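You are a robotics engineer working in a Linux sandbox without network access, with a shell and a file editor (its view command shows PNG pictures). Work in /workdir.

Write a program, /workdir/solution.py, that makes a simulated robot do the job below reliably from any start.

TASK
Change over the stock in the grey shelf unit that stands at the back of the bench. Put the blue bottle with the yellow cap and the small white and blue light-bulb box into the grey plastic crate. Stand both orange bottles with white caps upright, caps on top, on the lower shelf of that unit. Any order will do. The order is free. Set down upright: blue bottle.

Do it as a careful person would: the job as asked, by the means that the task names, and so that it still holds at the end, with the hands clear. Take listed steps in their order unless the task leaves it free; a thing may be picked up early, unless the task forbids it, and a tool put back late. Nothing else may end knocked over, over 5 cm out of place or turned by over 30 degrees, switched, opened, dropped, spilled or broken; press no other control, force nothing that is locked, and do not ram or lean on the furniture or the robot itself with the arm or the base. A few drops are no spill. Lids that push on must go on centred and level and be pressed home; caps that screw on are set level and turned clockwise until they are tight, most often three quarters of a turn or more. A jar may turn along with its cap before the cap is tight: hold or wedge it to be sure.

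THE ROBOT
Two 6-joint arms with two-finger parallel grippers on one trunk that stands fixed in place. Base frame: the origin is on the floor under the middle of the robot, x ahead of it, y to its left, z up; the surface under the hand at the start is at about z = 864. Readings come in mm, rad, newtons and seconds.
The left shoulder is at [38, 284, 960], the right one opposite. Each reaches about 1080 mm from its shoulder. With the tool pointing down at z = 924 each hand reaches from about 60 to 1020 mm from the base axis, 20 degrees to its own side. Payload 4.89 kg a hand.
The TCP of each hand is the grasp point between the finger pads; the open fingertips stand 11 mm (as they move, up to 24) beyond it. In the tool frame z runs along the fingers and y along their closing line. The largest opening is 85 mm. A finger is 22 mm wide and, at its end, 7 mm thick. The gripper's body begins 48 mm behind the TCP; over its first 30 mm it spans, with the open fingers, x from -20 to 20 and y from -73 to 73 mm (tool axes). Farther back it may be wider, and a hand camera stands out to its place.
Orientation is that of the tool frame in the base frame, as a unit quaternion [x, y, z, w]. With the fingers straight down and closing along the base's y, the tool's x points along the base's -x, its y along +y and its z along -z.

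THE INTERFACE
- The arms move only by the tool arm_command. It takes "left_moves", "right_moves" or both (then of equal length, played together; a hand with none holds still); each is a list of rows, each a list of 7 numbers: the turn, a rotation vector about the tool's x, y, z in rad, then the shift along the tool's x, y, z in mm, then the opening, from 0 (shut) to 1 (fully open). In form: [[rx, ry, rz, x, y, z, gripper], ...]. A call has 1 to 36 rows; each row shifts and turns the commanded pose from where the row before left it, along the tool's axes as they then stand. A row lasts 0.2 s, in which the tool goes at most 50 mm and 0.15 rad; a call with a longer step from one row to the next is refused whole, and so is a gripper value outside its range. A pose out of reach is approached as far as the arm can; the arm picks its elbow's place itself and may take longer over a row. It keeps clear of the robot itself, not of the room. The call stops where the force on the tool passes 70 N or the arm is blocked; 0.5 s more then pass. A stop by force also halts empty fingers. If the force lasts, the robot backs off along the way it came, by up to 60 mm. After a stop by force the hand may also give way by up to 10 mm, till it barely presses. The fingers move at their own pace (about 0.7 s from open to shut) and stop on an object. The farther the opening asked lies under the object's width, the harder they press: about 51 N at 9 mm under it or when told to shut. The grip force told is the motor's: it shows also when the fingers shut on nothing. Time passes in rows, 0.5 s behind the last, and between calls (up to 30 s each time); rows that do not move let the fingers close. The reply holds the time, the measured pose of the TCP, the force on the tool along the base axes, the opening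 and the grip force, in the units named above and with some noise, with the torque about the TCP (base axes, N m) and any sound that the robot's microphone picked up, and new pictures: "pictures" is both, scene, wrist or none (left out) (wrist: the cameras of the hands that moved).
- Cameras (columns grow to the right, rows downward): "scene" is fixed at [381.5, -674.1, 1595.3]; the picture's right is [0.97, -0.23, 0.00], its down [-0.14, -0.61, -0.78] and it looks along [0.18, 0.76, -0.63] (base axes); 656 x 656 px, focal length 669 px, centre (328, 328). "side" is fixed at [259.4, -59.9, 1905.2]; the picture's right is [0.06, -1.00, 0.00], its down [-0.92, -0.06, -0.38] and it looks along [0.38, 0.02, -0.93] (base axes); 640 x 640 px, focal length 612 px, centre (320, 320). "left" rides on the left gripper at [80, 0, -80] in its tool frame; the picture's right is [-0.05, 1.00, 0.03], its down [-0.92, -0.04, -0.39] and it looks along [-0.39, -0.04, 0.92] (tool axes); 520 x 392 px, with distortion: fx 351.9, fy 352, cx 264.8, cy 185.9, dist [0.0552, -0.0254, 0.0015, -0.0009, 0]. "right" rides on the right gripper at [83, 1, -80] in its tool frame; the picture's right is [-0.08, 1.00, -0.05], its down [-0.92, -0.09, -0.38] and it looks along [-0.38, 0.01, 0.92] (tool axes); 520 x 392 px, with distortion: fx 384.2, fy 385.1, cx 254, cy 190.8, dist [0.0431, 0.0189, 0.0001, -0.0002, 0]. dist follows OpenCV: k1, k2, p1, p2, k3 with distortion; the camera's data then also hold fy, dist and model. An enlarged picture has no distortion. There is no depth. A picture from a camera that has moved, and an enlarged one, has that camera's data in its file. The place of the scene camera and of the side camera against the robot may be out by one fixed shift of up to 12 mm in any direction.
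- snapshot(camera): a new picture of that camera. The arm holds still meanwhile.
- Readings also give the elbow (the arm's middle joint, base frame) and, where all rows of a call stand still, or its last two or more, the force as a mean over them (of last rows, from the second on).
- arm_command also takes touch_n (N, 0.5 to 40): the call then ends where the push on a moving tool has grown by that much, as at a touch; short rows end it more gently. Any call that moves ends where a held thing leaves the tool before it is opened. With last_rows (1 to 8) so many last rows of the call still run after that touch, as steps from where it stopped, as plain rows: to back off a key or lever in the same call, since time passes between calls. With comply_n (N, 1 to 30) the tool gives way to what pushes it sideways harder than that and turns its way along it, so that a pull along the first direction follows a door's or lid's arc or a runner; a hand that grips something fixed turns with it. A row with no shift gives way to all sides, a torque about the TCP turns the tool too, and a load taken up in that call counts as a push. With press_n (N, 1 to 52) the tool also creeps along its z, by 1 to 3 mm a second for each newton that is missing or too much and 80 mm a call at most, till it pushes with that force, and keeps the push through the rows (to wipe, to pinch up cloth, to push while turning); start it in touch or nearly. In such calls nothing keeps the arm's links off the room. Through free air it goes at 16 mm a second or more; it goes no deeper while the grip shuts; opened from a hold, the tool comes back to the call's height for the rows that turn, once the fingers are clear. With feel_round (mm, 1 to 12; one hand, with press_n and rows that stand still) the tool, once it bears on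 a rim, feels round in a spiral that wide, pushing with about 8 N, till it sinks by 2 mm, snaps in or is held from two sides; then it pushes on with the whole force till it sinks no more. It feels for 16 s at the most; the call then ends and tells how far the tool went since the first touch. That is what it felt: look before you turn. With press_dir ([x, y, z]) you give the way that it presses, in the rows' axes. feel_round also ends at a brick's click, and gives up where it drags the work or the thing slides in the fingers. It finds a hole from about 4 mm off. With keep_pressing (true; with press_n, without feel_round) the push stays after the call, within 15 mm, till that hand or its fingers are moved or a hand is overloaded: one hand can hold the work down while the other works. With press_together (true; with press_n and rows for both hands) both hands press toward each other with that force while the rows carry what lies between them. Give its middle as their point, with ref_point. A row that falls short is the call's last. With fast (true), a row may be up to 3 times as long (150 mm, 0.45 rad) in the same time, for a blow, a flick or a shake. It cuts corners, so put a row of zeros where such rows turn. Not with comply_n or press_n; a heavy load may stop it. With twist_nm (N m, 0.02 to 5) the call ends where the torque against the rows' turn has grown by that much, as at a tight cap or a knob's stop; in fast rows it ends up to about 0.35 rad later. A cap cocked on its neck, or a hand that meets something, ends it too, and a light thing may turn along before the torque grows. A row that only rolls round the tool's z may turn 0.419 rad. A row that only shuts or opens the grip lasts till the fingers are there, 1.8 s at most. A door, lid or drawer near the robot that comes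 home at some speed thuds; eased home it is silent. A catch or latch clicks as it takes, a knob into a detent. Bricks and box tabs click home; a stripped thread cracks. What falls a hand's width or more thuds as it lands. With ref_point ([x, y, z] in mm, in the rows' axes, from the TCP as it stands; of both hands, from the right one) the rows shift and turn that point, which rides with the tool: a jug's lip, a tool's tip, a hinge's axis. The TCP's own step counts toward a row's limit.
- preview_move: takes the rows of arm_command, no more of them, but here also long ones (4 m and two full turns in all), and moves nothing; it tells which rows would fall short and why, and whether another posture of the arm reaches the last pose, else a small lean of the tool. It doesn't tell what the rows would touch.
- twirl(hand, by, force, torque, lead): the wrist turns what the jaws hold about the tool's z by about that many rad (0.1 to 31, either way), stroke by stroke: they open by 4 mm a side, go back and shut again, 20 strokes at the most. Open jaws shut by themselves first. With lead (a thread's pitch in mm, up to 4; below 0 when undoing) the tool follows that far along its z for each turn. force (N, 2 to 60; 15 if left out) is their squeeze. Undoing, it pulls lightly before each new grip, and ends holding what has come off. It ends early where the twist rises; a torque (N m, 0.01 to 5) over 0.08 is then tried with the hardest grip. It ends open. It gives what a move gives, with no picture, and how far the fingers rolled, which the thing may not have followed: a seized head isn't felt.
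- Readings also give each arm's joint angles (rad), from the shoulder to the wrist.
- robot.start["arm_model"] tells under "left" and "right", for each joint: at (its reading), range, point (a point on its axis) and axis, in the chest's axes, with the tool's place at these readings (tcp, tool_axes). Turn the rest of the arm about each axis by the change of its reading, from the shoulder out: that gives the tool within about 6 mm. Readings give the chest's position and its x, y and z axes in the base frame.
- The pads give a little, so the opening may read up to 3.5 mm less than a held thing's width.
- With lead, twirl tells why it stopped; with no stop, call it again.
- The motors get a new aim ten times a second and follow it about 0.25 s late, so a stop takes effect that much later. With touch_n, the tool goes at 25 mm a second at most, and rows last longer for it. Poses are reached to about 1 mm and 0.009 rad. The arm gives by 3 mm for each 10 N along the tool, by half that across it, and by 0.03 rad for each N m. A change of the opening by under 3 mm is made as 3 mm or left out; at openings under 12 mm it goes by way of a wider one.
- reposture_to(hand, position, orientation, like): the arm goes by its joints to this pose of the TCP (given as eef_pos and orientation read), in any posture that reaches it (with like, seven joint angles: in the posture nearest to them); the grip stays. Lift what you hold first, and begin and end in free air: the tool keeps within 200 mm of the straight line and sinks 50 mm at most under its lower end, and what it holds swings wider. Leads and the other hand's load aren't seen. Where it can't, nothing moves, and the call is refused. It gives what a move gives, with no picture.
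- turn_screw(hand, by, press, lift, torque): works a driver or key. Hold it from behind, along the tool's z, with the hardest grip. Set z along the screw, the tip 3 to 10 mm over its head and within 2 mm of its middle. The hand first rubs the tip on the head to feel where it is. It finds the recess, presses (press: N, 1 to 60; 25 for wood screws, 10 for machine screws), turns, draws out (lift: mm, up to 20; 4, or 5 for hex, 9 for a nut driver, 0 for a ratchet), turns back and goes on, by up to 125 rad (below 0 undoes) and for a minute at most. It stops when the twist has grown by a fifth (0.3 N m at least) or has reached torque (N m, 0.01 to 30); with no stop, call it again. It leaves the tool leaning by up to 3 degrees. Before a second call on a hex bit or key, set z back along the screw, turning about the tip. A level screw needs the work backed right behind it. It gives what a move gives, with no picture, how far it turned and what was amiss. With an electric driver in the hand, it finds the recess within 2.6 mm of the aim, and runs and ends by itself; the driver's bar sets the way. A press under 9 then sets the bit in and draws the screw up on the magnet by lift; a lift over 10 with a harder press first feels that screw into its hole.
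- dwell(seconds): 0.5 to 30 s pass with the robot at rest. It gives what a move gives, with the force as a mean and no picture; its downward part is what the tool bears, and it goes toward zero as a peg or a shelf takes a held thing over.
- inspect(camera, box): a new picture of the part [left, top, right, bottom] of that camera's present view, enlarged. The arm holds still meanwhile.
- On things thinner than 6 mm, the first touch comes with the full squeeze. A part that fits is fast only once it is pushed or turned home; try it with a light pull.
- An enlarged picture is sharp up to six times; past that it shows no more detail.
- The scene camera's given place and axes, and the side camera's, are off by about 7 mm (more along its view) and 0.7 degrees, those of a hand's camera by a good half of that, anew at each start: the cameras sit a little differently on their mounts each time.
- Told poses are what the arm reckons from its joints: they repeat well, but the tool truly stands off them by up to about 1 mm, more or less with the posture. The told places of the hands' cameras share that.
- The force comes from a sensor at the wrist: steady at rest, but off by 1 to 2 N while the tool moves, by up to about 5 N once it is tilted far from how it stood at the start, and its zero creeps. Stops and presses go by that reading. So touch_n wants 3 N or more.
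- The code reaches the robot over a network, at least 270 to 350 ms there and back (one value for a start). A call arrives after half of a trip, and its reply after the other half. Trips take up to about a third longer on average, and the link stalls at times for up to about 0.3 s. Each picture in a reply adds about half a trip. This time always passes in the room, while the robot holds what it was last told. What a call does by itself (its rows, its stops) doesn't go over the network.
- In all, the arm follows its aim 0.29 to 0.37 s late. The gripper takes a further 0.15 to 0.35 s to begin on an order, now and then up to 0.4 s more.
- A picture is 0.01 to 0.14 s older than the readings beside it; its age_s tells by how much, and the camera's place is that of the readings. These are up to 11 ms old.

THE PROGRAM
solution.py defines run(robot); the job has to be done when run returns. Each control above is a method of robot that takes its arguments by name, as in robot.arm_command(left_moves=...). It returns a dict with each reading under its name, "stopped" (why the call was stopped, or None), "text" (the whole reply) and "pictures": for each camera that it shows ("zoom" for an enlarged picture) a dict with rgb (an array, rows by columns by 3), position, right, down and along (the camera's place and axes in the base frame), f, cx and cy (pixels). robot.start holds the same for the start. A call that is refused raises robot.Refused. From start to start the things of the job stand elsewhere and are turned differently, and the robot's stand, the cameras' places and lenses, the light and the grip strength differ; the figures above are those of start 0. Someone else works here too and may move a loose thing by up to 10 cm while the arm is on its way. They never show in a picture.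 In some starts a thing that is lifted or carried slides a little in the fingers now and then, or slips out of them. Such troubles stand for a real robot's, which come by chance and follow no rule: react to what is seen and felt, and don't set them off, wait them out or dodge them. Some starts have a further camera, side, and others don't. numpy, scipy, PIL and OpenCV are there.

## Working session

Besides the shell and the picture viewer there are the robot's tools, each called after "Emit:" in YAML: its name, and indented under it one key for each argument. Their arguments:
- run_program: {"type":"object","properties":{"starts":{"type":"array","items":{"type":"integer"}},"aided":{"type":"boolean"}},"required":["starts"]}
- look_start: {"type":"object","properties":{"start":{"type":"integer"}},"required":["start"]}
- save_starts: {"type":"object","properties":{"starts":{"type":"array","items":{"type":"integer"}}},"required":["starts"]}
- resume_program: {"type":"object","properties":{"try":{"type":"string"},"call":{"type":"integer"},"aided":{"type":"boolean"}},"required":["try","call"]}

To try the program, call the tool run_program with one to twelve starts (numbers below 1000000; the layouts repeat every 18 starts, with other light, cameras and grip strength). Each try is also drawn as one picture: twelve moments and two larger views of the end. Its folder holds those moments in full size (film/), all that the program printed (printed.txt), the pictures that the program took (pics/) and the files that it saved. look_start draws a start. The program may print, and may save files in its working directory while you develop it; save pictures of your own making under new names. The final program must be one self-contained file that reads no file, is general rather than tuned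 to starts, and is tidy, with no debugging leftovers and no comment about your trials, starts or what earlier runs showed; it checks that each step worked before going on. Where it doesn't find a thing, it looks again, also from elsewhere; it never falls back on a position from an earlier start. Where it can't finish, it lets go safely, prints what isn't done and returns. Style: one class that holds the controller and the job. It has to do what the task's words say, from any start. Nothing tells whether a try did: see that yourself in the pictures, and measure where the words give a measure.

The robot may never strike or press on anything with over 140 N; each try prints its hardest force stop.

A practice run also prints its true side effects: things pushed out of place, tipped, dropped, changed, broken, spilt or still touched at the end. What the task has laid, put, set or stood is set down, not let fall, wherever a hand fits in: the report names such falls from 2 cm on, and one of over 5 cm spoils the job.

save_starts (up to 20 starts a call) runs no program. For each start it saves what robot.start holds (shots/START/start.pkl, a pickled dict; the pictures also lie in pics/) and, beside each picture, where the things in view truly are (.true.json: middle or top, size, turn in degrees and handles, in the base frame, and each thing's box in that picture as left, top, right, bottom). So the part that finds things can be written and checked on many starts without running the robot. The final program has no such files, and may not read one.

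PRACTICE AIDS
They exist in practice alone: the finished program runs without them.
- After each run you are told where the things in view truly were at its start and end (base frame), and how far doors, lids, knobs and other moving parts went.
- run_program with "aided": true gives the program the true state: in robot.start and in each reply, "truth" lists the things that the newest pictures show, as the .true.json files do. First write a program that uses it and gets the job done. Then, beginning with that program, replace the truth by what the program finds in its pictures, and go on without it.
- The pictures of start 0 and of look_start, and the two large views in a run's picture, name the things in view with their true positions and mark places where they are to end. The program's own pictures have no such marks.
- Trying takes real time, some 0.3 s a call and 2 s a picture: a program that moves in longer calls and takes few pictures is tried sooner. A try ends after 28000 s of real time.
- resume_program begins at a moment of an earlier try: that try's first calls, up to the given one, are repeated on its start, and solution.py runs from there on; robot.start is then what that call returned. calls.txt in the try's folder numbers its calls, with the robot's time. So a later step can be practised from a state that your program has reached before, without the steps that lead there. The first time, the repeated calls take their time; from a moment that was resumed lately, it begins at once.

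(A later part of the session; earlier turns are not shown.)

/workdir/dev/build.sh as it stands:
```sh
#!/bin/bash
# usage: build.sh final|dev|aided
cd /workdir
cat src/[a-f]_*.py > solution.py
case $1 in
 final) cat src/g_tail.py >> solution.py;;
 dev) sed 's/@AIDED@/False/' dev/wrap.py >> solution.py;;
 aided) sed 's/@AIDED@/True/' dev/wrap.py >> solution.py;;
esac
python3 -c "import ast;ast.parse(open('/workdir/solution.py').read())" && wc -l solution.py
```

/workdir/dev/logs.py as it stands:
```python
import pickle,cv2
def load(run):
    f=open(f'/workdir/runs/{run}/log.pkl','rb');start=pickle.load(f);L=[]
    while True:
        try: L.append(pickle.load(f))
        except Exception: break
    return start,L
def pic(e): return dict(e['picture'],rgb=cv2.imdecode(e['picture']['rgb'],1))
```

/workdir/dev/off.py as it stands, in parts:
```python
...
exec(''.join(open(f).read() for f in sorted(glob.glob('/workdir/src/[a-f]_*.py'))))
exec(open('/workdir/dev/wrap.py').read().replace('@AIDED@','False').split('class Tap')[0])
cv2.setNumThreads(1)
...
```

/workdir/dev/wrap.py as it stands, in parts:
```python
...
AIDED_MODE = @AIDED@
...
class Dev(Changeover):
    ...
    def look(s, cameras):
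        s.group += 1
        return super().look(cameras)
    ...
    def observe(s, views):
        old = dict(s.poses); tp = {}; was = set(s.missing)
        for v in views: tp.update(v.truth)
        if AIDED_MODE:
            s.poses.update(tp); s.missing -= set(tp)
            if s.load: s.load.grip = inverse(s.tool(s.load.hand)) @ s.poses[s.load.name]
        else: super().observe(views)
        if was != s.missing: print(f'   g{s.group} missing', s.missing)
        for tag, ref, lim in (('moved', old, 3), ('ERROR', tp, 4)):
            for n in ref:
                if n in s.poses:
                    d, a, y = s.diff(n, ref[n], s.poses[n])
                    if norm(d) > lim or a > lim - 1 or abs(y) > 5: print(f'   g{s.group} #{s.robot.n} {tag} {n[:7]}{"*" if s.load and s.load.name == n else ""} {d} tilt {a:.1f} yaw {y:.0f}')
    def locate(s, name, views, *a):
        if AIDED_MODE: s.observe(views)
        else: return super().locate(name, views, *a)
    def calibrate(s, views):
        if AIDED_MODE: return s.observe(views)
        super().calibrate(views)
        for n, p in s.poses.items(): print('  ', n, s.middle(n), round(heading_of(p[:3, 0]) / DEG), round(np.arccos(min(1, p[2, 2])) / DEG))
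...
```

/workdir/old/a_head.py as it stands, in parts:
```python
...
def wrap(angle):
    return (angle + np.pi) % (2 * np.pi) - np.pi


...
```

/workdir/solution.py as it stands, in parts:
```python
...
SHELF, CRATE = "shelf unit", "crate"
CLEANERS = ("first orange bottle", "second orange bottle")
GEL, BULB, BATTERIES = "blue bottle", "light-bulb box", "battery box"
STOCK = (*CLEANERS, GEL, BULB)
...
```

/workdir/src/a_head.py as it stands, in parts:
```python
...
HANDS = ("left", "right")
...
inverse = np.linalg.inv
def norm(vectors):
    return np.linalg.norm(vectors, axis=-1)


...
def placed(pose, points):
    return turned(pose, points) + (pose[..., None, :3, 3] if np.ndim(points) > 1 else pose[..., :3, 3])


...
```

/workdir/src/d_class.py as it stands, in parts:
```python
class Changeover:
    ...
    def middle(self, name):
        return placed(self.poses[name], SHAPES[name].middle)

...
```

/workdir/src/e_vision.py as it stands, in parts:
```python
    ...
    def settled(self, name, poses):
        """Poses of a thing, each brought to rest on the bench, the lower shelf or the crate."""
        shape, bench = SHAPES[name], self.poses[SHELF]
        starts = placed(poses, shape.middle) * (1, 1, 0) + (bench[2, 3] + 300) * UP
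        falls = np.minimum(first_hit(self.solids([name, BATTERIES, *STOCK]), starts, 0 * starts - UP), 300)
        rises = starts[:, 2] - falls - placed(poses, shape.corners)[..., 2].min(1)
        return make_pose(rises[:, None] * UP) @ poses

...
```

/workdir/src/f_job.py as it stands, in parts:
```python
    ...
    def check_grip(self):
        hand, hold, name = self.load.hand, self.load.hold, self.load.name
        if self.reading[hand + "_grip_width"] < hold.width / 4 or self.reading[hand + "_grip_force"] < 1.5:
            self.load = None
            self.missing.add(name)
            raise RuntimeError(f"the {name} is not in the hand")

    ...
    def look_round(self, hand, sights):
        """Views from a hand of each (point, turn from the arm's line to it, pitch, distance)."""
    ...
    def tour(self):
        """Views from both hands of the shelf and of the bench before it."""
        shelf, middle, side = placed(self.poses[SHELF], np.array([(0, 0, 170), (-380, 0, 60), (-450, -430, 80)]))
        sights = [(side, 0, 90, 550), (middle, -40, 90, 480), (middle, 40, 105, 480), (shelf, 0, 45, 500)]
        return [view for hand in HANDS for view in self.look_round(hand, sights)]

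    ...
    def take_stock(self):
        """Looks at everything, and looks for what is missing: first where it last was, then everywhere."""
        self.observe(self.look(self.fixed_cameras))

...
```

```bash
cd /workdir; cat src/f_job.py src/g_tail.py
```

```text
    # ---- Choosing grasps and places ----

    def upright(self, name):
        return self.poses[name][2, 2] > np.cos(10 * DEG)

    def done(self, name):
        if name in self.missing:
            return False
        if name in CLEANERS:
            x, y, z = placed(inverse(self.poses[SHELF]), self.poses[name][:3, 3])
            return self.upright(name) and abs(x) < 55 and abs(y) < 285 and abs(z - SHELF_TOP) < 15
        x, y, z = placed(inverse(self.poses[CRATE]), self.middle(name))
        return (name == BULB or self.upright(name)) and abs(x) < 140 and abs(y) < 110 and z < 130

    def to_do(self):
        """What is not yet in place, in the order of work: the crate is cleared first and the shelf filled last."""
        lying = [name for name in CLEANERS if name in self.poses and not self.upright(name)]
        return [name for name in dict.fromkeys([*lying, BULB, GEL, *CLEANERS]) if not self.done(name)]

    def ways_to_hold(self, hand, name, hold):
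        """The states in which the jaws close squarely on a hold."""
        pose = self.poses[name]
        if hold.axis is None and self.upright(name):
            headings = np.arange(24) * 15 * DEG
        elif hold.axis is None:
            headings = heading_of(pose[:3, 2]) + np.array([0, np.pi])
        elif abs(pose[2, hold.axis]) < .3:
            headings = heading_of(pose[:3, hold.axis]) + np.array([.5, -.5]) * np.pi
        else:
            headings = []
        pitches = np.array([0, 8, 16, 30, 38, 45, 60, 75, 90, 98, 106]) * DEG
        return unwound(hand, backed(grid(*placed(pose, hold.point)[:, None], headings, pitches), PAD_MIDDLE))

    def grasps(self, hand, name):
        """The grasps that a hand has room for: the best three for each hold and pitch.

        In a tight place the hand may come a little to one side or turned; its jaws then set the thing straight."""
        others, itself = self.obstacles(hand, [name]), solids_of(self.poses[name], SHAPES[name].blocks)
        for hold in SHAPES[name].holds:
            skews = [(0, 0, 0), (8, 0, -1), (-8, 0, -1)]
            if hold.axis is not None and self.upright(name):
                skews += [(0, 14 * DEG, -3), (0, -14 * DEG, -3)]
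            squares = np.repeat(self.ways_to_hold(hand, name, hold), len(skews), 0)
            aside, turn, merits = np.resize(skews, (len(squares), 3)).T
            states = squares + np.c_[aside[:, None] * level(squares[:, 3] + np.pi / 2), turn, 0 * turn]
            opening = min(hold.width + 30, FULL_OPENING)
            fits = self.room(hand, opening, itself)(states).min(1) > 1.5
            squares, states, merits = squares[fits], states[fits], merits[fits]
            room = self.room(hand, opening, others)
            gaps = np.array([room(near).min(1) for near in (states, states + (HOVER + 5) * RISE, backed(states, 40))])
            free = gaps[:2].min(0) > 2
            merits = merits + hold.merit + np.average(comfort(gaps), 0, (3, 2, 1)) + gaps.sum(0) / 500
            for pitch in np.unique(states[free, 4]):
                alike = np.flatnonzero(free & (states[:, 4] == pitch))
                for best in alike[np.argsort(-merits[alike])[:3]]:
                    yield SimpleNamespace(
                        name=name, hand=hand, hold=hold, opening=opening, merit=merits[best], state=states[best],
                        square=squares[best], grip=inverse(tool_pose(squares[best])) @ self.poses[name])

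    def places_for(self, name, final):
        """Points where a thing could stand and their merits: where it belongs, or on the bench meanwhile."""
        if not final:
            points = grid(np.arange(-540, -180, 45), np.arange(-600, 250, 45), [0])
            return placed(self.poses[SHELF], points), -25 - norm(points - (-400, -100, 0)) / 100
        if name in CLEANERS:
            points = grid((-25, -5), np.arange(-240, 241, 20), [SHELF_TOP])
            return placed(self.poses[SHELF], points), points[:, 0] / 40
        points = grid(np.arange(-100, 101, 25), np.arange(-70, 71, 35), [CRATE_FLOOR])
        return placed(self.poses[CRATE], points), (abs(points[:, 0]) - 100) / 50

    def choose_spot(self, grasp, final, near):
        """The best state in which to set down what a grasp holds, with its merit, or None."""
        hand, name = grasp.hand, grasp.name
        ups = np.vstack([grasp.grip[:3, :3].T, -grasp.grip[:3, :3].T]) if name == BULB else grasp.grip[None, :3, 2]
        up = ups[np.argmax(ups @ tool_pose(near)[2, :3])]
        pitch = np.arctan2(-up[2], -up[0])
        points, merits = self.places_for(name, final)
        for other, pose in self.poses.items():
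            if other != name and not (final and other in (SHELF, CRATE)):
                distance = distance_to(solids_of(pose, SHAPES[other].blocks), points + 30 * UP)
                merits -= np.maximum(160 - distance, 0) / (6 if other in self.to_do() else 25)
        turns = grid([0], [0], [0], np.arange(24) * 15 * DEG, [pitch])
        corners = placed(tool_pose(turns) @ grasp.grip, SHAPES[name].corners)
        turns[:, :3] = -np.c_[corners[..., :2].mean(1), corners[..., 2].min(1)]
        states = unwound(hand, (np.pad(points, ((0, 0), (0, 2)))[:, None] + turns).reshape(-1, 5))
        merits = np.repeat(merits, len(turns)) - apart(states, near) / 200 + (apart(states, near) < 12)
        reachable = arm_at(hand, states).spare > 10
        states, merits = states[reachable], merits[reachable]

        solids = self.obstacles(hand, [name])
        centres, radii = placed(grasp.grip, SHAPES[name].balls[:, :3]), SHAPES[name].balls[:, 3]
        raised = centres + up * np.maximum(0, 30 - (centres @ up - radii + turns[0, 2]))[:, None]
        gaps = (distance_to(solids, placed(tool_pose(states), raised)) - radii).min(1)
        room = self.room(hand, grasp.opening, solids)
        for height in (0, HOVER + 5):
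            open_still = gaps > 4
            gaps[open_still] = np.minimum(gaps[open_still], room(states[open_still] + height * RISE).min(1))
        if not np.any(gaps > 4):
            return None
        merits = np.where(gaps > 4, merits + comfort(gaps), -np.inf)
        return SimpleNamespace(state=states[merits.argmax()], merit=merits.max())

    def lift_path(self, grasp):
        """The way up from a grasp. A lying bottle is first raised about its foot, which bears half its weight."""
        path = grasp.state[None]
        axis = self.poses[grasp.name][:3, 2]
        solids = self.obstacles(grasp.hand, [grasp.name])
        if grasp.hold.axis is None and axis[2] < .3:
            closing = level(grasp.state[3] + np.pi / 2)
            angles = np.arange(0, 46, 1.5)[:, None] * DEG * np.sign(np.cross(axis, UP) @ closing)
            heel = self.poses[grasp.name][:3, 3] - 20 * UP
            places = placed(make_pose(heel, angles * closing), grasp.state[:3] - heel)
            path = np.c_[places + abs(angles) * 8 * UP, grasp.state[3:] + angles * (0, 1)]
            gaps = self.room(grasp.hand, grasp.hold.width, solids)(path).min(1)
            free = gaps > np.minimum(np.arange(len(path)), 20)
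            path = path[:max(1, np.argmin(np.r_[free, False]))]
        ends = path[-1] + grid((0, -4, 4), (0, -4, 4), [HOVER], [0], [0])
        gaps = self.room(grasp.hand, grasp.hold.width, solids, grasp)(ends).min(1)
        return np.vstack([path, between(path[-1], ends[np.minimum(gaps, HOVER - 2).argmax()], 3)])

    def plan(self, name):
        """The best grasp on a thing, judged with the set-down that follows it, or None."""
        grasps = sorted((grasp for hand in HANDS for grasp in self.grasps(hand, name)), key=lambda g: -g.merit)
        for final in (True, False):
            options = list(islice(((grasp, spot) for grasp in grasps
                                   if (spot := self.choose_spot(grasp, final, grasp.state))), 24))
            for grasp, spot in sorted(options, key=lambda pair: -pair[0].merit - pair[1].merit)[:4]:
                room = self.room(grasp.hand, grasp.hold.width, self.obstacles(grasp.hand, [name]), grasp)
                if self.route(room, self.lift_path(grasp)[-1], spot.state + HOVER * RISE) is not None:
                    grasp.merit += spot.merit
                    return grasp
        return None

    def next_grasp(self):
        """The first thing to do that is easy; failing that the easiest, or else a neighbour that is in the way."""
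        waiting = [name for name in self.to_do() if name not in self.missing]
        neighbours = [name for name in STOCK if self.done(name)
                      and any(norm(self.middle(name) - self.middle(other)) < 170 for other in waiting)]
        for names in (waiting, neighbours):
            plans = []
            for grasp in filter(None, map(self.plan, names)):
                if grasp.merit > -22:
                    return grasp
                plans.append(grasp)
            if plans:
                return max(plans, key=lambda grasp: grasp.merit)
        return None

    # ---- Picking and placing ----

    def check_grip(self):
        hand, hold, name = self.load.hand, self.load.hold, self.load.name
        if self.reading[hand + "_grip_width"] < hold.width / 4 or self.reading[hand + "_grip_force"] < 1.5:
            self.load = None
            self.missing.add(name)
            raise RuntimeError(f"the {name} is not in the hand")

    def pick(self, grasp):
        """Closes in on a thing, looking afresh at each step, then grips and lifts it."""
        hand, name = grasp.hand, grasp.name
        for distance in (130, 50, 0):
            station = backed(grasp.state, distance)
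            room = self.room(hand, grasp.opening, self.obstacles(hand, [name]))(station[None]).min()
            if distance and room < distance / 8:
                continue
            if room < -2:
                raise RuntimeError(f"there is no room to take the {name}")
            if self.openings[hand] != grasp.opening:
                self.set_jaws(hand, grasp.opening)
            self.move(hand, station, **({} if distance else {"touch_n": 10}))
            self.observe(self.look([hand] + (self.fixed_cameras if distance else [])))
            squares = self.ways_to_hold(hand, name, grasp.hold)
            offsets = apart(squares, grasp.square)
            if name in self.missing or offsets.min(initial=np.inf) > (25 if distance else 12):
                raise RuntimeError(f"the {name} is not where it was")
            shift = squares[offsets.argmin()] - grasp.square
            grasp.state, grasp.square = grasp.state + shift, grasp.square + shift
        self.move(hand, grasp.state, touch_n=10)
        self.set_jaws(hand, grasp.hold.width + 6)
        for opening in grasp.hold.squeezes:
            self.set_jaws(hand, opening)
            if self.reading[hand + "_grip_force"] > 5:
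                break
        grasp.grip = inverse(tool_pose(grasp.square)) @ self.poses[name]
        path = self.lift_path(grasp)
        self.load = grasp
        self.check_grip()
        stopped = self.follow(hand, path, 8)
        self.check_grip()
        if stopped:
            raise RuntimeError(stopped)

    def carry(self, final):
        """Brings the load to just over a free spot, seeing on the way how it sits in the hand."""
        hand = self.load.hand
        target = self.state(hand)
        for _ in range(8):
            self.check_grip()
            self.observe(self.look([hand, *self.fixed_cameras]))
            spot = self.choose_spot(self.load, final, target)
            if spot is None:
                raise RuntimeError(f"there is no place for the {self.load.name} as it is held")
            target = spot.state
            to_go = apart(self.state(hand), target + HOVER * RISE)
            if to_go < 12:
                return
            self.move(hand, target + HOVER * RISE, stop_short=170 if to_go > 260 else 0)
        raise RuntimeError(f"the {self.load.name} does not come to rest in the hand")

    def set_down(self, depth=HOVER + 20):
        """Lowers the load until its support takes the weight."""
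        hand = self.load.hand
        lowest = self.state(hand) - depth * RISE
        hanging = self.weigh(hand)
        for _ in range(4):
            touched = self.follow(hand, np.linspace(self.state(hand), lowest, 10), 1.5, touch_n=3)
            self.check_grip()
            if not touched:
                break
            if any(hanging - self.weigh(hand, sink=1) > 2 for _ in range(3)):
                return
        raise RuntimeError(f"the {self.load.name} met no support")

    def let_go(self):
        """Opens the jaws by degrees and draws the hand clear."""
        grasp, self.load = self.load, None
        for opening in (self.reading[grasp.hand + "_grip_width"] + 6, grasp.opening):
            self.set_jaws(grasp.hand, opening)
        self.withdraw(grasp.hand)

    def withdraw(self, hand):
        """Draws an empty hand back along its fingers as far as is free, then on to where it has room."""
        room, state = self.present_room(hand), self.state(hand)
        line = between(state, backed(state, 120), 5)
        gaps = room(line).min(1)
        free = gaps > np.minimum(np.maximum.accumulate(gaps) - 2, 20)
        line = line[:np.argmin(np.r_[free, False])]
        stopped = self.follow(hand, np.vstack([line, self.way_out(room, line[-1], 30)]))
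        if stopped:
            raise RuntimeError(stopped)

    # ---- The job ----

    def look_round(self, hand, sights):
        """Views from a hand of each (point, turn from the arm's line to it, pitch, distance)."""
        views = []
        for target, turn, pitch, distance in sights:
            heading = heading_of(target - arm_at(hand, self.state(hand)).corners[0]) + turn * DEG
            state = self.viewpoint(hand, target, heading, pitch * DEG, distance)
            if state is not None and self.attempt(self.move, hand, state):
                views += self.look([hand])
        self.stand_aside(hand)
        return views

    def tour(self):
        """Views from both hands of the shelf and of the bench before it."""
        shelf, middle, side = placed(self.poses[SHELF], np.array([(0, 0, 170), (-380, 0, 60), (-450, -430, 80)]))
        sights = [(side, 0, 90, 550), (middle, -40, 90, 480), (middle, 40, 105, 480), (shelf, 0, 45, 500)]
        return [view for hand in HANDS for view in self.look_round(hand, sights)]

    def survey(self):
        """Finds the shelf unit and everything round it, and learns how the cameras really sit."""
        for hand in HANDS:
            self.stand_aside(hand)
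        views = self.look(self.cameras)
        self.locate(SHELF, views)
        if SHELF in self.missing:
            raise RuntimeError("the shelf unit is nowhere to be seen")
        views += self.tour() + self.look(self.fixed_cameras)
        self.calibrate(views)
        self.surveyed = True

    def take_stock(self):
        """Looks at everything, and looks for what is missing: first where it last was, then everywhere."""
        self.observe(self.look(self.fixed_cameras))

    def transfer(self, grasp):
        self.pick(grasp)
        for final in (True, True, False):
            if self.load and self.attempt(self.carry, final) and self.attempt(self.set_down):
                break
        else:
            if self.load:
                self.attempt(self.set_down, 400)
        if self.load:
            self.let_go()
            self.observe(self.look([grasp.hand, *self.fixed_cameras]))

    def attempt(self, step, *arguments):
        """Runs a step and tells whether it worked."""
        try:
            step(*arguments)
        except (RuntimeError, self.robot.Refused) as trouble:
            print(f"{step.__name__}: {trouble}")
            return False
        return True

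    def run(self):
        if self.attempt(self.survey):
            for _ in range(14):
                self.attempt(self.take_stock)
                grasp = self.next_grasp()
                if grasp is None:
                    break
                if not self.attempt(self.transfer, grasp):
                    self.attempt(self.withdraw, grasp.hand)
                self.attempt(self.stand_aside, grasp.hand)
        print("Not done: " + ", ".join(self.to_do()) if self.to_do() else "The stock is changed over.")


def run(robot):
    Changeover(robot).run()
```

```bash
cd /workdir; python3 - <<'EOF'
import re
p='src/f_job.py'; s=open(p).read()
s=s.replace('''        if name in self.missing:
            return False
        if name in CLEANERS:
            x, y, z = placed(inverse(self.poses[SHELF])''','''        if name in self.missing or CRATE not in self.poses:
            return False
        if name in CLEANERS:
            x, y, z = placed(inverse(self.poses[SHELF])''')
s=s.replace('''            self.load = None
            self.missing.add(name)
            raise RuntimeError(f"the {name} is not in the hand")
''','''            self.unload()
            self.missing.add(name)
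            raise RuntimeError(f"the {name} is not in the hand")

    def unload(self):
        """Notes that the load now rests on whatever is under it."""
        name, self.load = self.load.name, None
        self.poses[name] = self.settled(name, self.poses[name][None])[0]
''')
s=s.replace('''self.observe(self.look([hand] + (self.fixed_cameras if distance else [])))''','''self.observe(self.look([hand, *self.fixed_cameras]))''')
s=s.replace('''            self.check_grip()
            self.observe(self.look([hand, *self.fixed_cameras]))
''','''            self.check_grip()
            self.observe(self.look(self.cameras))
''')
s=s.replace('''        grasp, self.load = self.load, None
''','''        grasp = self.load
        self.unload()
''')
s=s.replace('''        self.calibrate(views)
        self.surveyed = True
''','''        self.calibrate(views)
        if CRATE in self.missing:
            self.take_stock()
        if CRATE in self.missing:
            raise RuntimeError("the crate is nowhere to be seen")
''')
s=s.replace('''        self.observe(self.look(self.fixed_cameras))

    def transfer''','''        views = self.look(self.cameras)
        self.observe(views)
        for name in (*STOCK, CRATE):
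            if name in self.missing and name in self.poses:
                place = self.middle(name)
                views += self.look_round(HANDS[int(place[1] < 0)], [(place, -30, 45, 450), (place, 30, 75, 450)])
                self.observe(views)
        if self.missing - {BATTERIES}:
            self.observe(self.tour() + self.look(self.fixed_cameras))

    def transfer''')
open(p,'w').write(s)
p='dev/wrap.py'; s=open(p).read()
s=s.replace('''    def locate(s, name, views, *a):
        if AIDED_MODE: s.observe(views)
        else: return super().locate(name, views, *a)''','''    def locate(s, name, views, *a, **k):
        if AIDED_MODE: s.observe(views)
        else: return super().locate(name, views, *a, **k)''')
s=s.replace("(('moved', old, 3), ('ERROR', tp, 4))","(('moved', old, 12), ('ERROR', tp, 5))")
s=s.replace("if norm(d) > lim or a > lim - 1 or abs(y) > 5:","if norm(d) > lim or a > lim - 1 or abs(y) > lim + 2:")
open(p,'w').write(s)
EOF
dev/build.sh dev; cat dev/t_cal.py; cat dev/off.py
```

```text
1392 solution.py
exec(open('/workdir/dev/off.py').read())
drop=sys.argv[1].split(',')
for run in sys.argv[2:] or RUNS:
    st,L=load(run);J=job(st);t=time.time()
    V=[view_of(J,e) for e in L if e['group']<=10];t1=time.time()
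    T={}
    for v in V: T.update(v.e['truth'])
    V=[v for v in V if v.camera not in drop]
    J.locate(SHELF,[v for v in V if v.e["group"]==1]);J.calibrate(V)
    if norm(J.poses[CLEANERS[0]][:3,3]-T[CLEANERS[0]][:3,3])>norm(J.poses[CLEANERS[0]][:3,3]-T[CLEANERS[1]][:3,3]): T[CLEANERS[0]],T[CLEANERS[1]]=T[CLEANERS[1]],T[CLEANERS[0]]
    s='%s %.0fs'%(run[-3:],time.time()-t1)
    for n in SHAPES:
        e,a=J.judge(n,V)(J.poses[n][None],2)[:,0]
        d=diff(n,T[n],J.poses[n]) if n in T else np.zeros(5)
        s+=' |%s%s %.0f>%.0f %.0f° %.2f/%.0f'%('!!!'*int(norm(d[:3])>5 or abs(d[3:]).max()>4),n[:1],norm(diff(n,T[n],J.rough[n])[:3]) if n in T else -1,norm(d[:3]),abs(d[3:]).max(),e/a,a)
    print(s,flush=True)
"""offline helpers: load the class from src and feed it logged views"""
import os
os.environ['OMP_NUM_THREADS']=os.environ['OPENBLAS_NUM_THREADS']='1'
import sys,glob,pickle,time,json
sys.path.insert(0,'/workdir/dev')
from logs import load,pic
from mont import mont
exec(''.join(open(f).read() for f in sorted(glob.glob('/workdir/src/[a-f]_*.py'))))
exec(open('/workdir/dev/wrap.py').read().replace('@AIDED@','False').split('class Tap')[0])
cv2.setNumThreads(1)
RUNS=sorted(os.path.basename(os.path.dirname(p)) for p in glob.glob('/workdir/runs/009*/log.pkl'))
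def job(start): return Changeover(SimpleNamespace(start=start,Refused=OSError))
def view_of(J,e):
    J.reading=e['reading'];v=J.make_view(e['camera'],pic(e));v.e=e;return v
def diff(n,a,b,pt=None):
    pt=SHAPES[n].middle if pt is None else pt
    dy=(heading_of(b[:3,0])-heading_of(a[:3,0]))/DEG;m=90 if n==BULB else 360 if n==SHELF else 180
    return np.r_[placed(b,pt)-placed(a,pt),np.arccos(np.clip(a[:3,2]@b[:3,2],-1,1))/DEG,(dy+m/2)%m-m/2]
def draw(J,v,n,poses,size=400,crop=True):
    im=np.uint8(255*(v.rgb[...,::-1].clip(0,255)/255)**.8);im[np.isfinite(v.robot),2]=np.maximum(im[np.isfinite(v.robot),2],110)
    im[v.distances.min(0)==0]=(255,255,0)
    h,w=v.robot.shape
    if v.camera in HANDS or not crop: x0,y0,s=0,0,size/w;H=int(size*h/w)
    else:
        c=placed(J.into(v)@poses[0],SHAPES[n].middle);r=(SHAPES[n].middle[2]+50)*v.focal/c[2]*(2 if n==CRATE else 1);x0,y0=J.pixels(v,c)-(r*4/3,r);s=size/r*3/8;H=size*3//4
    im=cv2.warpAffine(im,np.array([[s,0,-x0*s],[0,s,-y0*s]]),(size,H))
    for P,col in zip(poses,((0,255,0),(255,0,255),(0,0,255))):
        _,p,_,_=J.contour(SHAPES[n].outline,(J.into(v)@P)[None])
        for q in (J.pixels(v,p[p[:,2]>10])-(x0,y0))*s: cv2.circle(im,tuple(int(a) for a in (q*16).clip(-9999,99999)),28,col,-1,cv2.LINE_AA,4)
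    return im
```

Emit:
run_program:
  starts: [198,202,205,207,213,215]
  aided: true

```text
start 198: the program ran to its end; ended at 433 s after 231 calls; force stops 0; side effects: none; picture: runs/010_start198/film.png
truly, at the start (base frame, mm): bathroom cleaner bottle middle [502.0, 36.0, 899.0], turned -74.0 degrees; lower display shelf top [864.0, 125.0, 934.0], turned -87.0 degrees; boxed bulb middle [843.0, -43.0, 992.0], turned -17.0 degrees; tote top [487.0, 86.0, 876.0], turned 16.0 degrees; toilet gel bottle middle [886.0, 128.0, 1028.0], turned 151.0 degrees; bathroom cleaner bottle middle [479.0, -321.0, 977.0], turned -89.0 degrees; bathroom cleaner cap middle [479.0, -321.0, 1079.0], turned -89.0 degrees; battery box middle [362.0, -328.0, 884.0], turned -87.0 degrees; grey tote middle [487.0, 86.0, 919.0], turned 16.0 degrees; print key middle [718.0, -332.0, 966.0], slid to -0.0 (shut 0.0, open 2.0); bathroom cleaner cap middle [599.0, 64.0, 899.0], turned -74.0 degrees; toilet gel cap middle [886.0, 128.0, 1129.0], turned 151.0 degrees; clear key middle [721.0, -387.0, 966.0], slid to -0.0 (shut 0.0, open 2.0)
truly, at the end (base frame, mm): bathroom cleaner bottle middle [830.0, 324.0, 1047.0], turned -96.0 degrees; lower display shelf top [864.0, 125.0, 934.0], turned -87.0 degrees; boxed bulb middle [569.0, 74.0, 934.0]; tote top [487.0, 86.0, 876.0], turned 16.0 degrees; toilet gel bottle middle [382.0, 91.0, 970.0], turned 121.0 degrees; bathroom cleaner bottle middle [860.0, 64.0, 1047.0], turned -149.0 degrees; white basket middle [652.0, 934.0, 1359.0], turned -88.0 degrees
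truly, parts that move: print key slides from 0 (shut) to 2 (open) mm: -0 at the start, -0 to -0 on the way, -0 at the end; clear key slides from 0 (shut) to 2 (open) mm: -0 at the start, -0 to -0 on the way, -0 at the end; kitchen scale tare button slides from 0 (shut) to 2 (open) mm: -0 at the start, -0 to -0 on the way, -0 at the end; labeller roll lid turns from 0 (shut) to 105 (open) degrees: -0 at the start, -0 to -0 on the way, -0 at the end; left bench drawer slides from 0 (shut) to 330 (open) mm: 0 at the start, 0 to 0 on the way, 0 at the end
   shelf unit [ 863.6  126.1 1114.6] 3 0
   crate [487.1  85.4 920.5] 16 0
   first orange bottle [ 478.4 -320.3  979.3] 90 0
   second orange bottle [503.4  36.  899.8] 106 90
   blue bottle [ 884.5  127.3 1042.2] -28 0
   light-bulb box [843.4 -42.8 992.3] 164 0
   battery box [ 362.2 -328.2  882.6] -87 0
#30 g11 t61 second  left [  0   0 215] [597  72 905  16  90] m-15 skew [-2  8  0  0]
   lifted #48 w 36.3 N 42.8
   set down #65 (3) [ 825  324 1149    0    5] dz -11.8 dF [-0.2 -0.1  5.2] w 36.3
#77 g19 t172 light-b right [ 0  0 85] [ 840  -42 1023  -16   45] m-8 skew [0 0 0 0]
   g21 #86 moved light-b [ 53.5 -71.3   0.2] tilt 0.2 yaw -2
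transfer: the light-bulb box is not where it was
#93 g22 t201 light-b right [ 0  0 85] [ 893 -113 1023  -31   38] m-14 skew [  0   0   0 -14]
   lifted #110 w 54.0 N 6.3
   set down #127 (3) [565  75 966 -15  38] dz -12.6 dF [-0.9 -0.8  3.3] w 54.0
#139 g30 t272 blue bo left [  0   0 184] [ 880  126 1120   15   16] m-10 skew [0 0 0 0]
   lifted #157 w 29.2 N 46.1
   set down #174 (3) [ 377   93 1063  -15   16] dz -11.8 dF [-0.4 -0.5  3.6] w 29.2
#186 g38 t355 first o right [  0   0 150] [ 478 -325 1017   90   30] m-9 skew [0 0 0 0]
   lifted #203 w 42.9 N 44.7
   set down #220 (3) [ 856   62 1087   30   30] dz -13.3 dF [ 0.6 -0.2  4.2] w 42.9
The stock is changed over.
calls 231 robot 431 real 874 cpu 104

start 202: the program ran to its end; ended at 454 s after 249 calls; force stops 0; side effects: none; picture: runs/010_start202/film.png
truly, at the start (base frame, mm): bathroom cleaner bottle middle [615.0, 238.0, 900.0], turned -69.0 degrees; lower display shelf top [907.0, 240.0, 936.0], turned -84.0 degrees; boxed bulb middle [918.0, 129.0, 993.0], turned -129.0 degrees; tote top [597.0, 287.0, 878.0], turned 21.0 degrees; toilet gel bottle middle [878.0, 479.0, 1030.0], turned -167.0 degrees; bathroom cleaner bottle middle [517.0, -222.0, 979.0], turned -115.0 degrees; bathroom cleaner cap middle [517.0, -222.0, 1080.0], turned -115.0 degrees; grey tote middle [597.0, 287.0, 921.0], turned 21.0 degrees; battery box middle [431.0, -245.0, 886.0], turned -84.0 degrees
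truly, at the end (base frame, mm): bathroom cleaner bottle middle [877.0, 296.0, 1049.0], turned -87.0 degrees; lower display shelf top [907.0, 240.0, 936.0], turned -84.0 degrees; boxed bulb middle [664.0, 313.0, 935.0]; tote top [596.0, 287.0, 878.0], turned 21.0 degrees; toilet gel bottle middle [516.0, 219.0, 972.0], turned 148.0 degrees; bathroom cleaner bottle middle [922.0, 40.0, 1049.0], turned -101.0 degrees; toilet gel cap middle [516.0, 219.0, 1073.0], turned 148.0 degrees
truly, parts that move: kitchen scale tare button slides from 0 (shut) to 2 (open) mm: -0 at the start, -0 to -0 on the way, -0 at the end; print key slides from 0 (shut) to 2 (open) mm: -0 at the start, -0 to -0 on the way, -0 at the end; clear key slides from 0 (shut) to 2 (open) mm: -0 at the start, -0 to -0 on the way, -0 at the end; labeller roll lid turns from 0 (shut) to 105 (open) degrees: -0 at the start, -0 to -0 on the way, -0 at the end
   shelf unit [ 906.7  239.9 1114.9] 6 0
   crate [595.9 285.8 920.3] 21 0
   first orange bottle [ 517.1 -222.8  979.5] 65 0
   second orange bottle [616.9 238.4 899. ] 111 90
   blue bottle [ 877.8  478.7 1041.8] 13 0
   light-bulb box [918.2 128.9 992.8] -129 0
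   battery box [ 431.1 -247.3  882.3] -84 0
#30 g11 t57 second  left [  0   0 215] [707 282 904  21  90] m-21 skew [-3  7  0  0]
   lifted #48 w 36.8 N 39.5
   set down #65 (3) [ 870  298 1154   15   13] dz -13.2 dF [ 0.1 -0.3  5.5] w 36.4
#76 g19 t170 light-b left [ 0  0 85] [ 916  126 1023   51   38] m-10 skew [0 0 0 0]
   g20 #82 moved light-b [-33.1  45.8   0.3] tilt 0.2 yaw -1
transfer: the light-bulb box is not where it was
#88 g21 t197 light-b left [ 0  0 85] [ 883  172 1024   50   45] m-8 skew [0 0 0 0]
   lifted #104 w 55.6 N 4.9
   g26 #113 ERROR light-b* [ 3.2  2.2 -1.6] tilt 5.8 yaw 0
   set down #121 (3) [662 310 967  45  46] dz -14.9 dF [-1.2  0.2  3.3] w 55.6
#132 g29 t263 blue bo left [  0   0 184] [ 874  475 1120   45   16] m-12 skew [0 0 0 0]
   lifted #149 w 29.2 N 39.5
   set down #166 (3) [ 510  218 1062    0   16] dz -12.4 dF [ 0.3 -0.3  3.8] w 29.2
#177 g37 t333 first o right [  0   0 215] [ 512 -222 1080  -15    0] m-9 skew [0 0 0 0]
   lifted #191 w 35.6 N 40.3
   #196 STOP stopped in row 8 (right hand): the held thing left the tool; the commanded pose is now the measured one
carry: stopped in row 8 (right hand): the held thing left the tool; the commanded pose is now the measured one
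carry: the first orange bottle is not in the hand
   g41 missing set()
   g41 #202 moved first o [-34.4 -31.6  -0.7] tilt 0.2 yaw 10
#202 g41 t377 first o right [  0   0 215] [ 597 -169 1079    0    0] m-8 skew [0 0 0 0]
   lifted #220 w 35.6 N 39.7
   set down #237 (3) [ 919   40 1150    0    0] dz -12.1 dF [-0.2 -0.4  4.9] w 35.6
The stock is changed over.
calls 249 robot 452 real 892 cpu 92

start 205: the program ran to its end; ended at 372 s after 209 calls; force stops 0; side effects: none; picture: runs/010_start205/film.png
truly, at the start (base frame, mm): bathroom cleaner bottle middle [562.0, 30.0, 888.0], turned -178.0 degrees; lower display shelf top [935.0, 163.0, 924.0], turned -92.0 degrees; boxed bulb middle [970.0, 114.0, 981.0], turned -144.0 degrees; tote top [614.0, 31.0, 866.0], turned -88.0 degrees; toilet gel bottle middle [889.0, 224.0, 1018.0], turned 10.0 degrees; bathroom cleaner bottle middle [467.0, -233.0, 967.0], turned -107.0 degrees; bathroom cleaner cap middle [467.0, -233.0, 1068.0], turned -107.0 degrees; bathroom cleaner cap middle [565.0, -72.0, 888.0], turned -178.0 degrees
truly, at the end (base frame, mm): bathroom cleaner bottle middle [900.0, -77.0, 1037.0], turned -120.0 degrees; lower display shelf top [935.0, 163.0, 924.0], turned -92.0 degrees; boxed bulb middle [646.0, 107.0, 923.0]; tote top [614.0, 31.0, 866.0], turned -88.0 degrees; toilet gel bottle middle [651.0, -66.0, 960.0], turned -5.0 degrees; bathroom cleaner bottle middle [912.0, 143.0, 1037.0], turned -107.0 degrees; kitchen scale middle [646.0, -648.0, 863.0], turned -77.0 degrees
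truly, parts that move: kitchen scale tare button slides from 0 (shut) to 2 (open) mm: -0 at the start, -0 to -0 on the way, -0 at the end; print key slides from 0 (shut) to 2 (open) mm: -0 at the start, -0 to -0 on the way, -0 at the end; clear key slides from 0 (shut) to 2 (open) mm: -0 at the start, -0 to -0 on the way, -0 at the end; labeller roll lid turns from 0 (shut) to 105 (open) degrees: -0 at the start, -0 to -0 on the way, -0 at the end; left bench drawer slides from 0 (shut) to 330 (open) mm: 0 at the start, 0 to 0 on the way, 0 at the end
   shelf unit [ 934.2  163.5 1103.2] -2 0
   crate [612.4  31.7 909.7] 92 0
   first orange bottle [ 465.8 -232.1  968.2] -107 0
   second orange bottle [560.8  29.1 889.8] 2 90
   blue bottle [ 887.2  223.7 1031.2] 12 0
   light-bulb box [969.6 113.7 981.1] 35 0
   battery box [ 614.4 -258.8  871.6] 89 0
#30 g11 t54 second  left [  0   0 215] [572 -71 895 -88  90] m-16 skew [8 0 0 0]
   lifted #48 w 36.9 N 88.8
   set down #65 (3) [ 894  -70 1138  -30    1] dz -12.7 dF [-0.3 -0.4  5.1] w 36.9
#76 g19 t167 light-b left [ 0  0 85] [ 962  118 1012   35   38] m-11 skew [-5  7  0  0]
   lifted #89 w 54.9 N 6.4
   g23 #98 ERROR light-b* [0.2 0.5 1.1] tilt 4.1 yaw 0
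   set down #106 (3) [642 105 954  30  39] dz -14.1 dF [ 1.3 -0.4  3.2] w 54.9
#117 g26 t231 blue bo left [  0   0 184] [ 883  224 1110    0   30] m-10 skew [0 0 0 0]
   lifted #134 w 29.7 N 89.0
   set down #151 (3) [ 645  -65 1053  -15   30] dz -12.9 dF [-0.3  0.3  3.6] w 29.7
#162 g34 t297 first o left [  0   0 215] [ 462 -230 1068  -30    0] m-10 skew [0 0 0 0]
   lifted #180 w 35.7 N 89.0
   set down #198 (3) [ 904  146 1138  -30    0] dz -12.5 dF [ 0.4 -1.1  5.2] w 35.7
The stock is changed over.
calls 209 robot 370 real 766 cpu 89

start 207: the program ran to its end; ended at 383 s after 213 calls; force stops 0; side effects: none; picture: runs/010_start207/film.png
truly, at the start (base frame, mm): bathroom cleaner bottle middle [541.0, 123.0, 896.0], turned -129.0 degrees; lower display shelf top [969.0, 179.0, 932.0], turned -87.0 degrees; boxed bulb middle [990.0, 26.0, 989.0], turned -111.0 degrees; tote top [574.0, 163.0, 874.0], turned -39.0 degrees; toilet gel bottle middle [962.0, 158.0, 1026.0], turned 48.0 degrees; bathroom cleaner bottle middle [614.0, -182.0, 975.0], turned 82.0 degrees; bathroom cleaner cap middle [614.0, -182.0, 1076.0], turned 82.0 degrees; grey tote middle [574.0, 163.0, 917.0], turned -39.0 degrees; bathroom cleaner cap middle [620.0, 59.0, 896.0], turned -129.0 degrees; battery box middle [515.0, -324.0, 882.0], turned -87.0 degrees
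truly, at the end (base frame, mm): bathroom cleaner bottle middle [938.0, 377.0, 1045.0], turned -102.0 degrees; lower display shelf top [969.0, 179.0, 932.0], turned -87.0 degrees; boxed bulb middle [660.0, 150.0, 931.0]; tote top [574.0, 163.0, 874.0], turned -39.0 degrees; toilet gel bottle middle [493.0, 184.0, 968.0], turned -57.0 degrees; bathroom cleaner bottle middle [975.0, -2.0, 1045.0], turned 79.0 degrees; kitchen scale middle [735.0, -695.0, 871.0], turned -87.0 degrees; battery box middle [515.0, -324.0, 882.0], turned -87.0 degrees
truly, parts that move: print key slides from 0 (shut) to 2 (open) mm: -0 at the start, -0 to -0 on the way, -0 at the end; clear key slides from 0 (shut) to 2 (open) mm: -0 at the start, -0 to -0 on the way, -0 at the end; labeller roll lid turns from 0 (shut) to 105 (open) degrees: -0 at the start, -0 to -0 on the way, -0 at the end; left bench drawer slides from 0 (shut) to 330 (open) mm: 0 at the start, 0 to 0 on the way, 0 at the end
   shelf unit [ 968.3  178.7 1112.9] 3 0
   crate [573.6 163.7 918.4] 141 0
   first orange bottle [ 613.  -181.8  977.8] 82 0
   blue bottle [ 961.1  158.6 1040.3] -132 0
   light-bulb box [990.6  25.8 990. ] 160 0
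   battery box [ 514.8 -324.1  883. ] -87 0
   second orange bottle [542.2 122.3 897.6] 51 90
#30 g11 t58 second  left [  0   0 215] [625  65 903 -39  90] m-16 skew [5 6 0 0]
   lifted #48 w 36.5 N 39.7
   set down #65 (3) [ 928  378 1149    0   11] dz -13.1 dF [1.7 0.4 4.8] w 36.0
#76 g19 t167 light-b left [ 0  0 85] [ 985   20 1021  -20   45] m-14 skew [-3 -7  0  0]
   lifted #95 w 48.3 N 6.0
   g24 #104 ERROR light-b* [ 8.9 -2.6 -1.5] tilt 20.9 yaw 1
   g24 #104 ERROR crate [5.7 7.3 1.2] tilt 0.1 yaw -0
   set down #112 (3) [654 150 963 -15  45] dz -14.3 dF [-0.5  0.9  3.1] w 48.3
#123 g27 t240 blue bo left [  0   0 184] [ 956  160 1118  -15   16] m-11 skew [0 0 0 0]
   lifted #140 w 29.1 N 39.8
   set down #157 (3) [ 496  189 1060 -120   16] dz -13.0 dF [-0.8  0.8  4. ] w 29.1
#168 g35 t312 first o right [  0   0 215] [ 608 -182 1078    0    0] m-8 skew [0 0 0 0]
   lifted #185 w 36.0 N 39.2
   set down #202 (3) [ 970   -1 1149    0    0] dz -12.7 dF [-0.4 -0.2  4.9] w 36.0
The stock is changed over.
calls 213 robot 381 real 765 cpu 91

start 213: the program ran to its end; ended at 407 s after 234 calls; force stops 0; side effects: none; picture: runs/010_start213/film.png
truly, at the start (base frame, mm): bathroom cleaner bottle middle [594.0, 69.0, 898.0], turned -136.0 degrees; boxed bulb middle [930.0, -27.0, 991.0], turned -52.0 degrees; tote top [632.0, 105.0, 876.0], turned -46.0 degrees; toilet gel bottle middle [936.0, 165.0, 1028.0], turned 126.0 degrees; bathroom cleaner bottle middle [481.0, -286.0, 977.0], turned -169.0 degrees; bathroom cleaner cap middle [481.0, -286.0, 1078.0], turned -169.0 degrees
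truly, at the end (base frame, mm): bathroom cleaner bottle middle [903.0, -245.0, 1047.0], turned -115.0 degrees; lower display shelf top [950.0, -27.0, 934.0], turned -96.0 degrees; boxed bulb middle [684.0, 52.0, 933.0]; tote top [632.0, 105.0, 876.0], turned -46.0 degrees; toilet gel bottle middle [539.0, 151.0, 970.0], turned 51.0 degrees; bathroom cleaner bottle middle [927.0, -25.0, 1047.0], turned -153.0 degrees; clear key middle [731.0, -511.0, 965.0], slid to -0.0 (shut 0.0, open 2.0); print key middle [736.0, -457.0, 965.0], slid to -0.0 (shut 0.0, open 2.0); price labeller middle [775.0, -551.0, 971.0], turned -96.0 degrees; battery box middle [587.0, -421.0, 884.0], turned -96.0 degrees; labeller roll lid middle [819.0, -496.0, 969.0], turned to -0.0 degrees (shut 0.0, open 105.0); kitchen scale middle [579.0, -852.0, 873.0], turned -96.0 degrees
truly, parts that move: print key slides from 0 (shut) to 2 (open) mm: -0 at the start, -0 to -0 on the way, -0 at the end; clear key slides from 0 (shut) to 2 (open) mm: -0 at the start, -0 to -0 on the way, -0 at the end; labeller roll lid turns from 0 (shut) to 105 (open) degrees: -0 at the start, -0 to -0 on the way, -0 at the end; left bench drawer slides from 0 (shut) to 330 (open) mm: 0 at the start, 0 to 0 on the way, 0 at the end
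   shelf unit [ 949.3  -28.5 1112.5] -6 0
   crate [631.3 103.2 918. ] 134 0
   first orange bottle [595.2  66.3 897. ] 44 90
   second orange bottle [ 479.3 -287.9  977.6] -168 0
   blue bottle [ 935.8  163.5 1039.7] -55 0
   light-bulb box [929.  -28.6 990.9] 38 0
   battery box [ 586.2 -423.1  881.1] -96 0
#30 g11 t58 first o right [  0   0 215] [670  -1 902 -46  90] m-16 skew [6 6 0 0]
   lifted #48 w 36.4 N 49.7
   set down #65 (3) [ 897 -243 1148  -15    8] dz -15.0 dF [-0.2 -1.   5.4] w 36.0
#76 g19 t167 light-b left [ 0  0 85] [ 927  -26 1022  -52   45] m-8 skew [0 0 0 0]
   lifted #92 w 55.2 N 5.6
   set down #109 (3) [683  53 966 -60  42] dz -13.6 dF [ 0.2 -0.2  3.6] w 54.8
#120 g27 t230 blue bo left [  0   0 184] [ 931  162 1118   15   16] m-10 skew [0 0 0 0]
   lifted #137 w 29.1 N 57.4
   set down #154 (3) [ 535  158 1059  -60   16] dz -13.0 dF [-0.3 -1.   3.9] w 29.1
#165 g35 t294 second  left [  0   0 215] [ 476 -284 1078  -45    8] m-10 skew [0 0 0 0]
   lifted #183 w 36.4 N 55.4
   #188 STOP stopped in row 6 (left hand): the held thing left the tool; the commanded pose is now the measured one
carry: stopped in row 6 (left hand): the held thing left the tool; the commanded pose is now the measured one
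carry: the second orange bottle is not in the hand
   g40 missing set()
   g40 #194 moved second  [-48.6 -31.2  -0.6] tilt 2.1 yaw -2
#194 g40 t340 second  right [  0   0 215] [ 498 -272 1079  -15    8] m-9 skew [0 0 0 0]
   lifted #206 w 35.6 N 56.8
   set down #223 (3) [ 918  -27 1149    0    8] dz -13.0 dF [0.3 0.5 4.9] w 35.6
The stock is changed over.
calls 234 robot 404 real 788 cpu 86

start 215: the program ran to its end; ended at 13 s after 6 calls; force stops 0; side effects: none; picture: runs/010_start215/film.png
truly, at the start (base frame, mm): bathroom cleaner bottle middle [527.0, -36.0, 899.0], turned -65.0 degrees; lower display shelf top [946.0, 47.0, 935.0], turned -90.0 degrees; boxed bulb middle [904.0, -2.0, 992.0], turned -117.0 degrees; tote top [506.0, 12.0, 877.0], turned 25.0 degrees; toilet gel bottle middle [928.0, 174.0, 1029.0], turned -143.0 degrees; bathroom cleaner bottle middle [464.0, -276.0, 978.0], turned -99.0 degrees; bathroom cleaner cap middle [464.0, -276.0, 1079.0], turned -99.0 degrees; grey tote middle [506.0, 12.0, 920.0], turned 25.0 degrees; bathroom cleaner cap middle [620.0, 7.0, 899.0], turned -65.0 degrees; battery box middle [417.0, -387.0, 885.0], turned -90.0 degrees; toilet gel cap middle [928.0, 174.0, 1129.0], turned -143.0 degrees
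truly, at the end (base frame, mm): bathroom cleaner bottle middle [527.0, -36.0, 899.0], turned -65.0 degrees; lower display shelf top [946.0, 47.0, 935.0], turned -90.0 degrees; boxed bulb middle [904.0, -2.0, 992.0], turned -117.0 degrees; tote top [506.0, 12.0, 877.0], turned 25.0 degrees; toilet gel bottle middle [928.0, 174.0, 1029.0], turned -143.0 degrees; bathroom cleaner bottle middle [464.0, -276.0, 978.0], turned -99.0 degrees; bathroom cleaner cap middle [464.0, -276.0, 1079.0], turned -99.0 degrees; battery box middle [417.0, -387.0, 885.0], turned -90.0 degrees; clear key middle [784.0, -459.0, 966.0], slid to -0.0 (shut 0.0, open 2.0)
truly, parts that move: clear key slides from 0 (shut) to 2 (open) mm: -0 at the start, -0 to -0 on the way, -0 at the end
survey: the shelf unit is nowhere to be seen
Not done: light-bulb box, blue bottle, first orange bottle, second orange bottle
calls 6 robot 10 real 21 cpu 2
```

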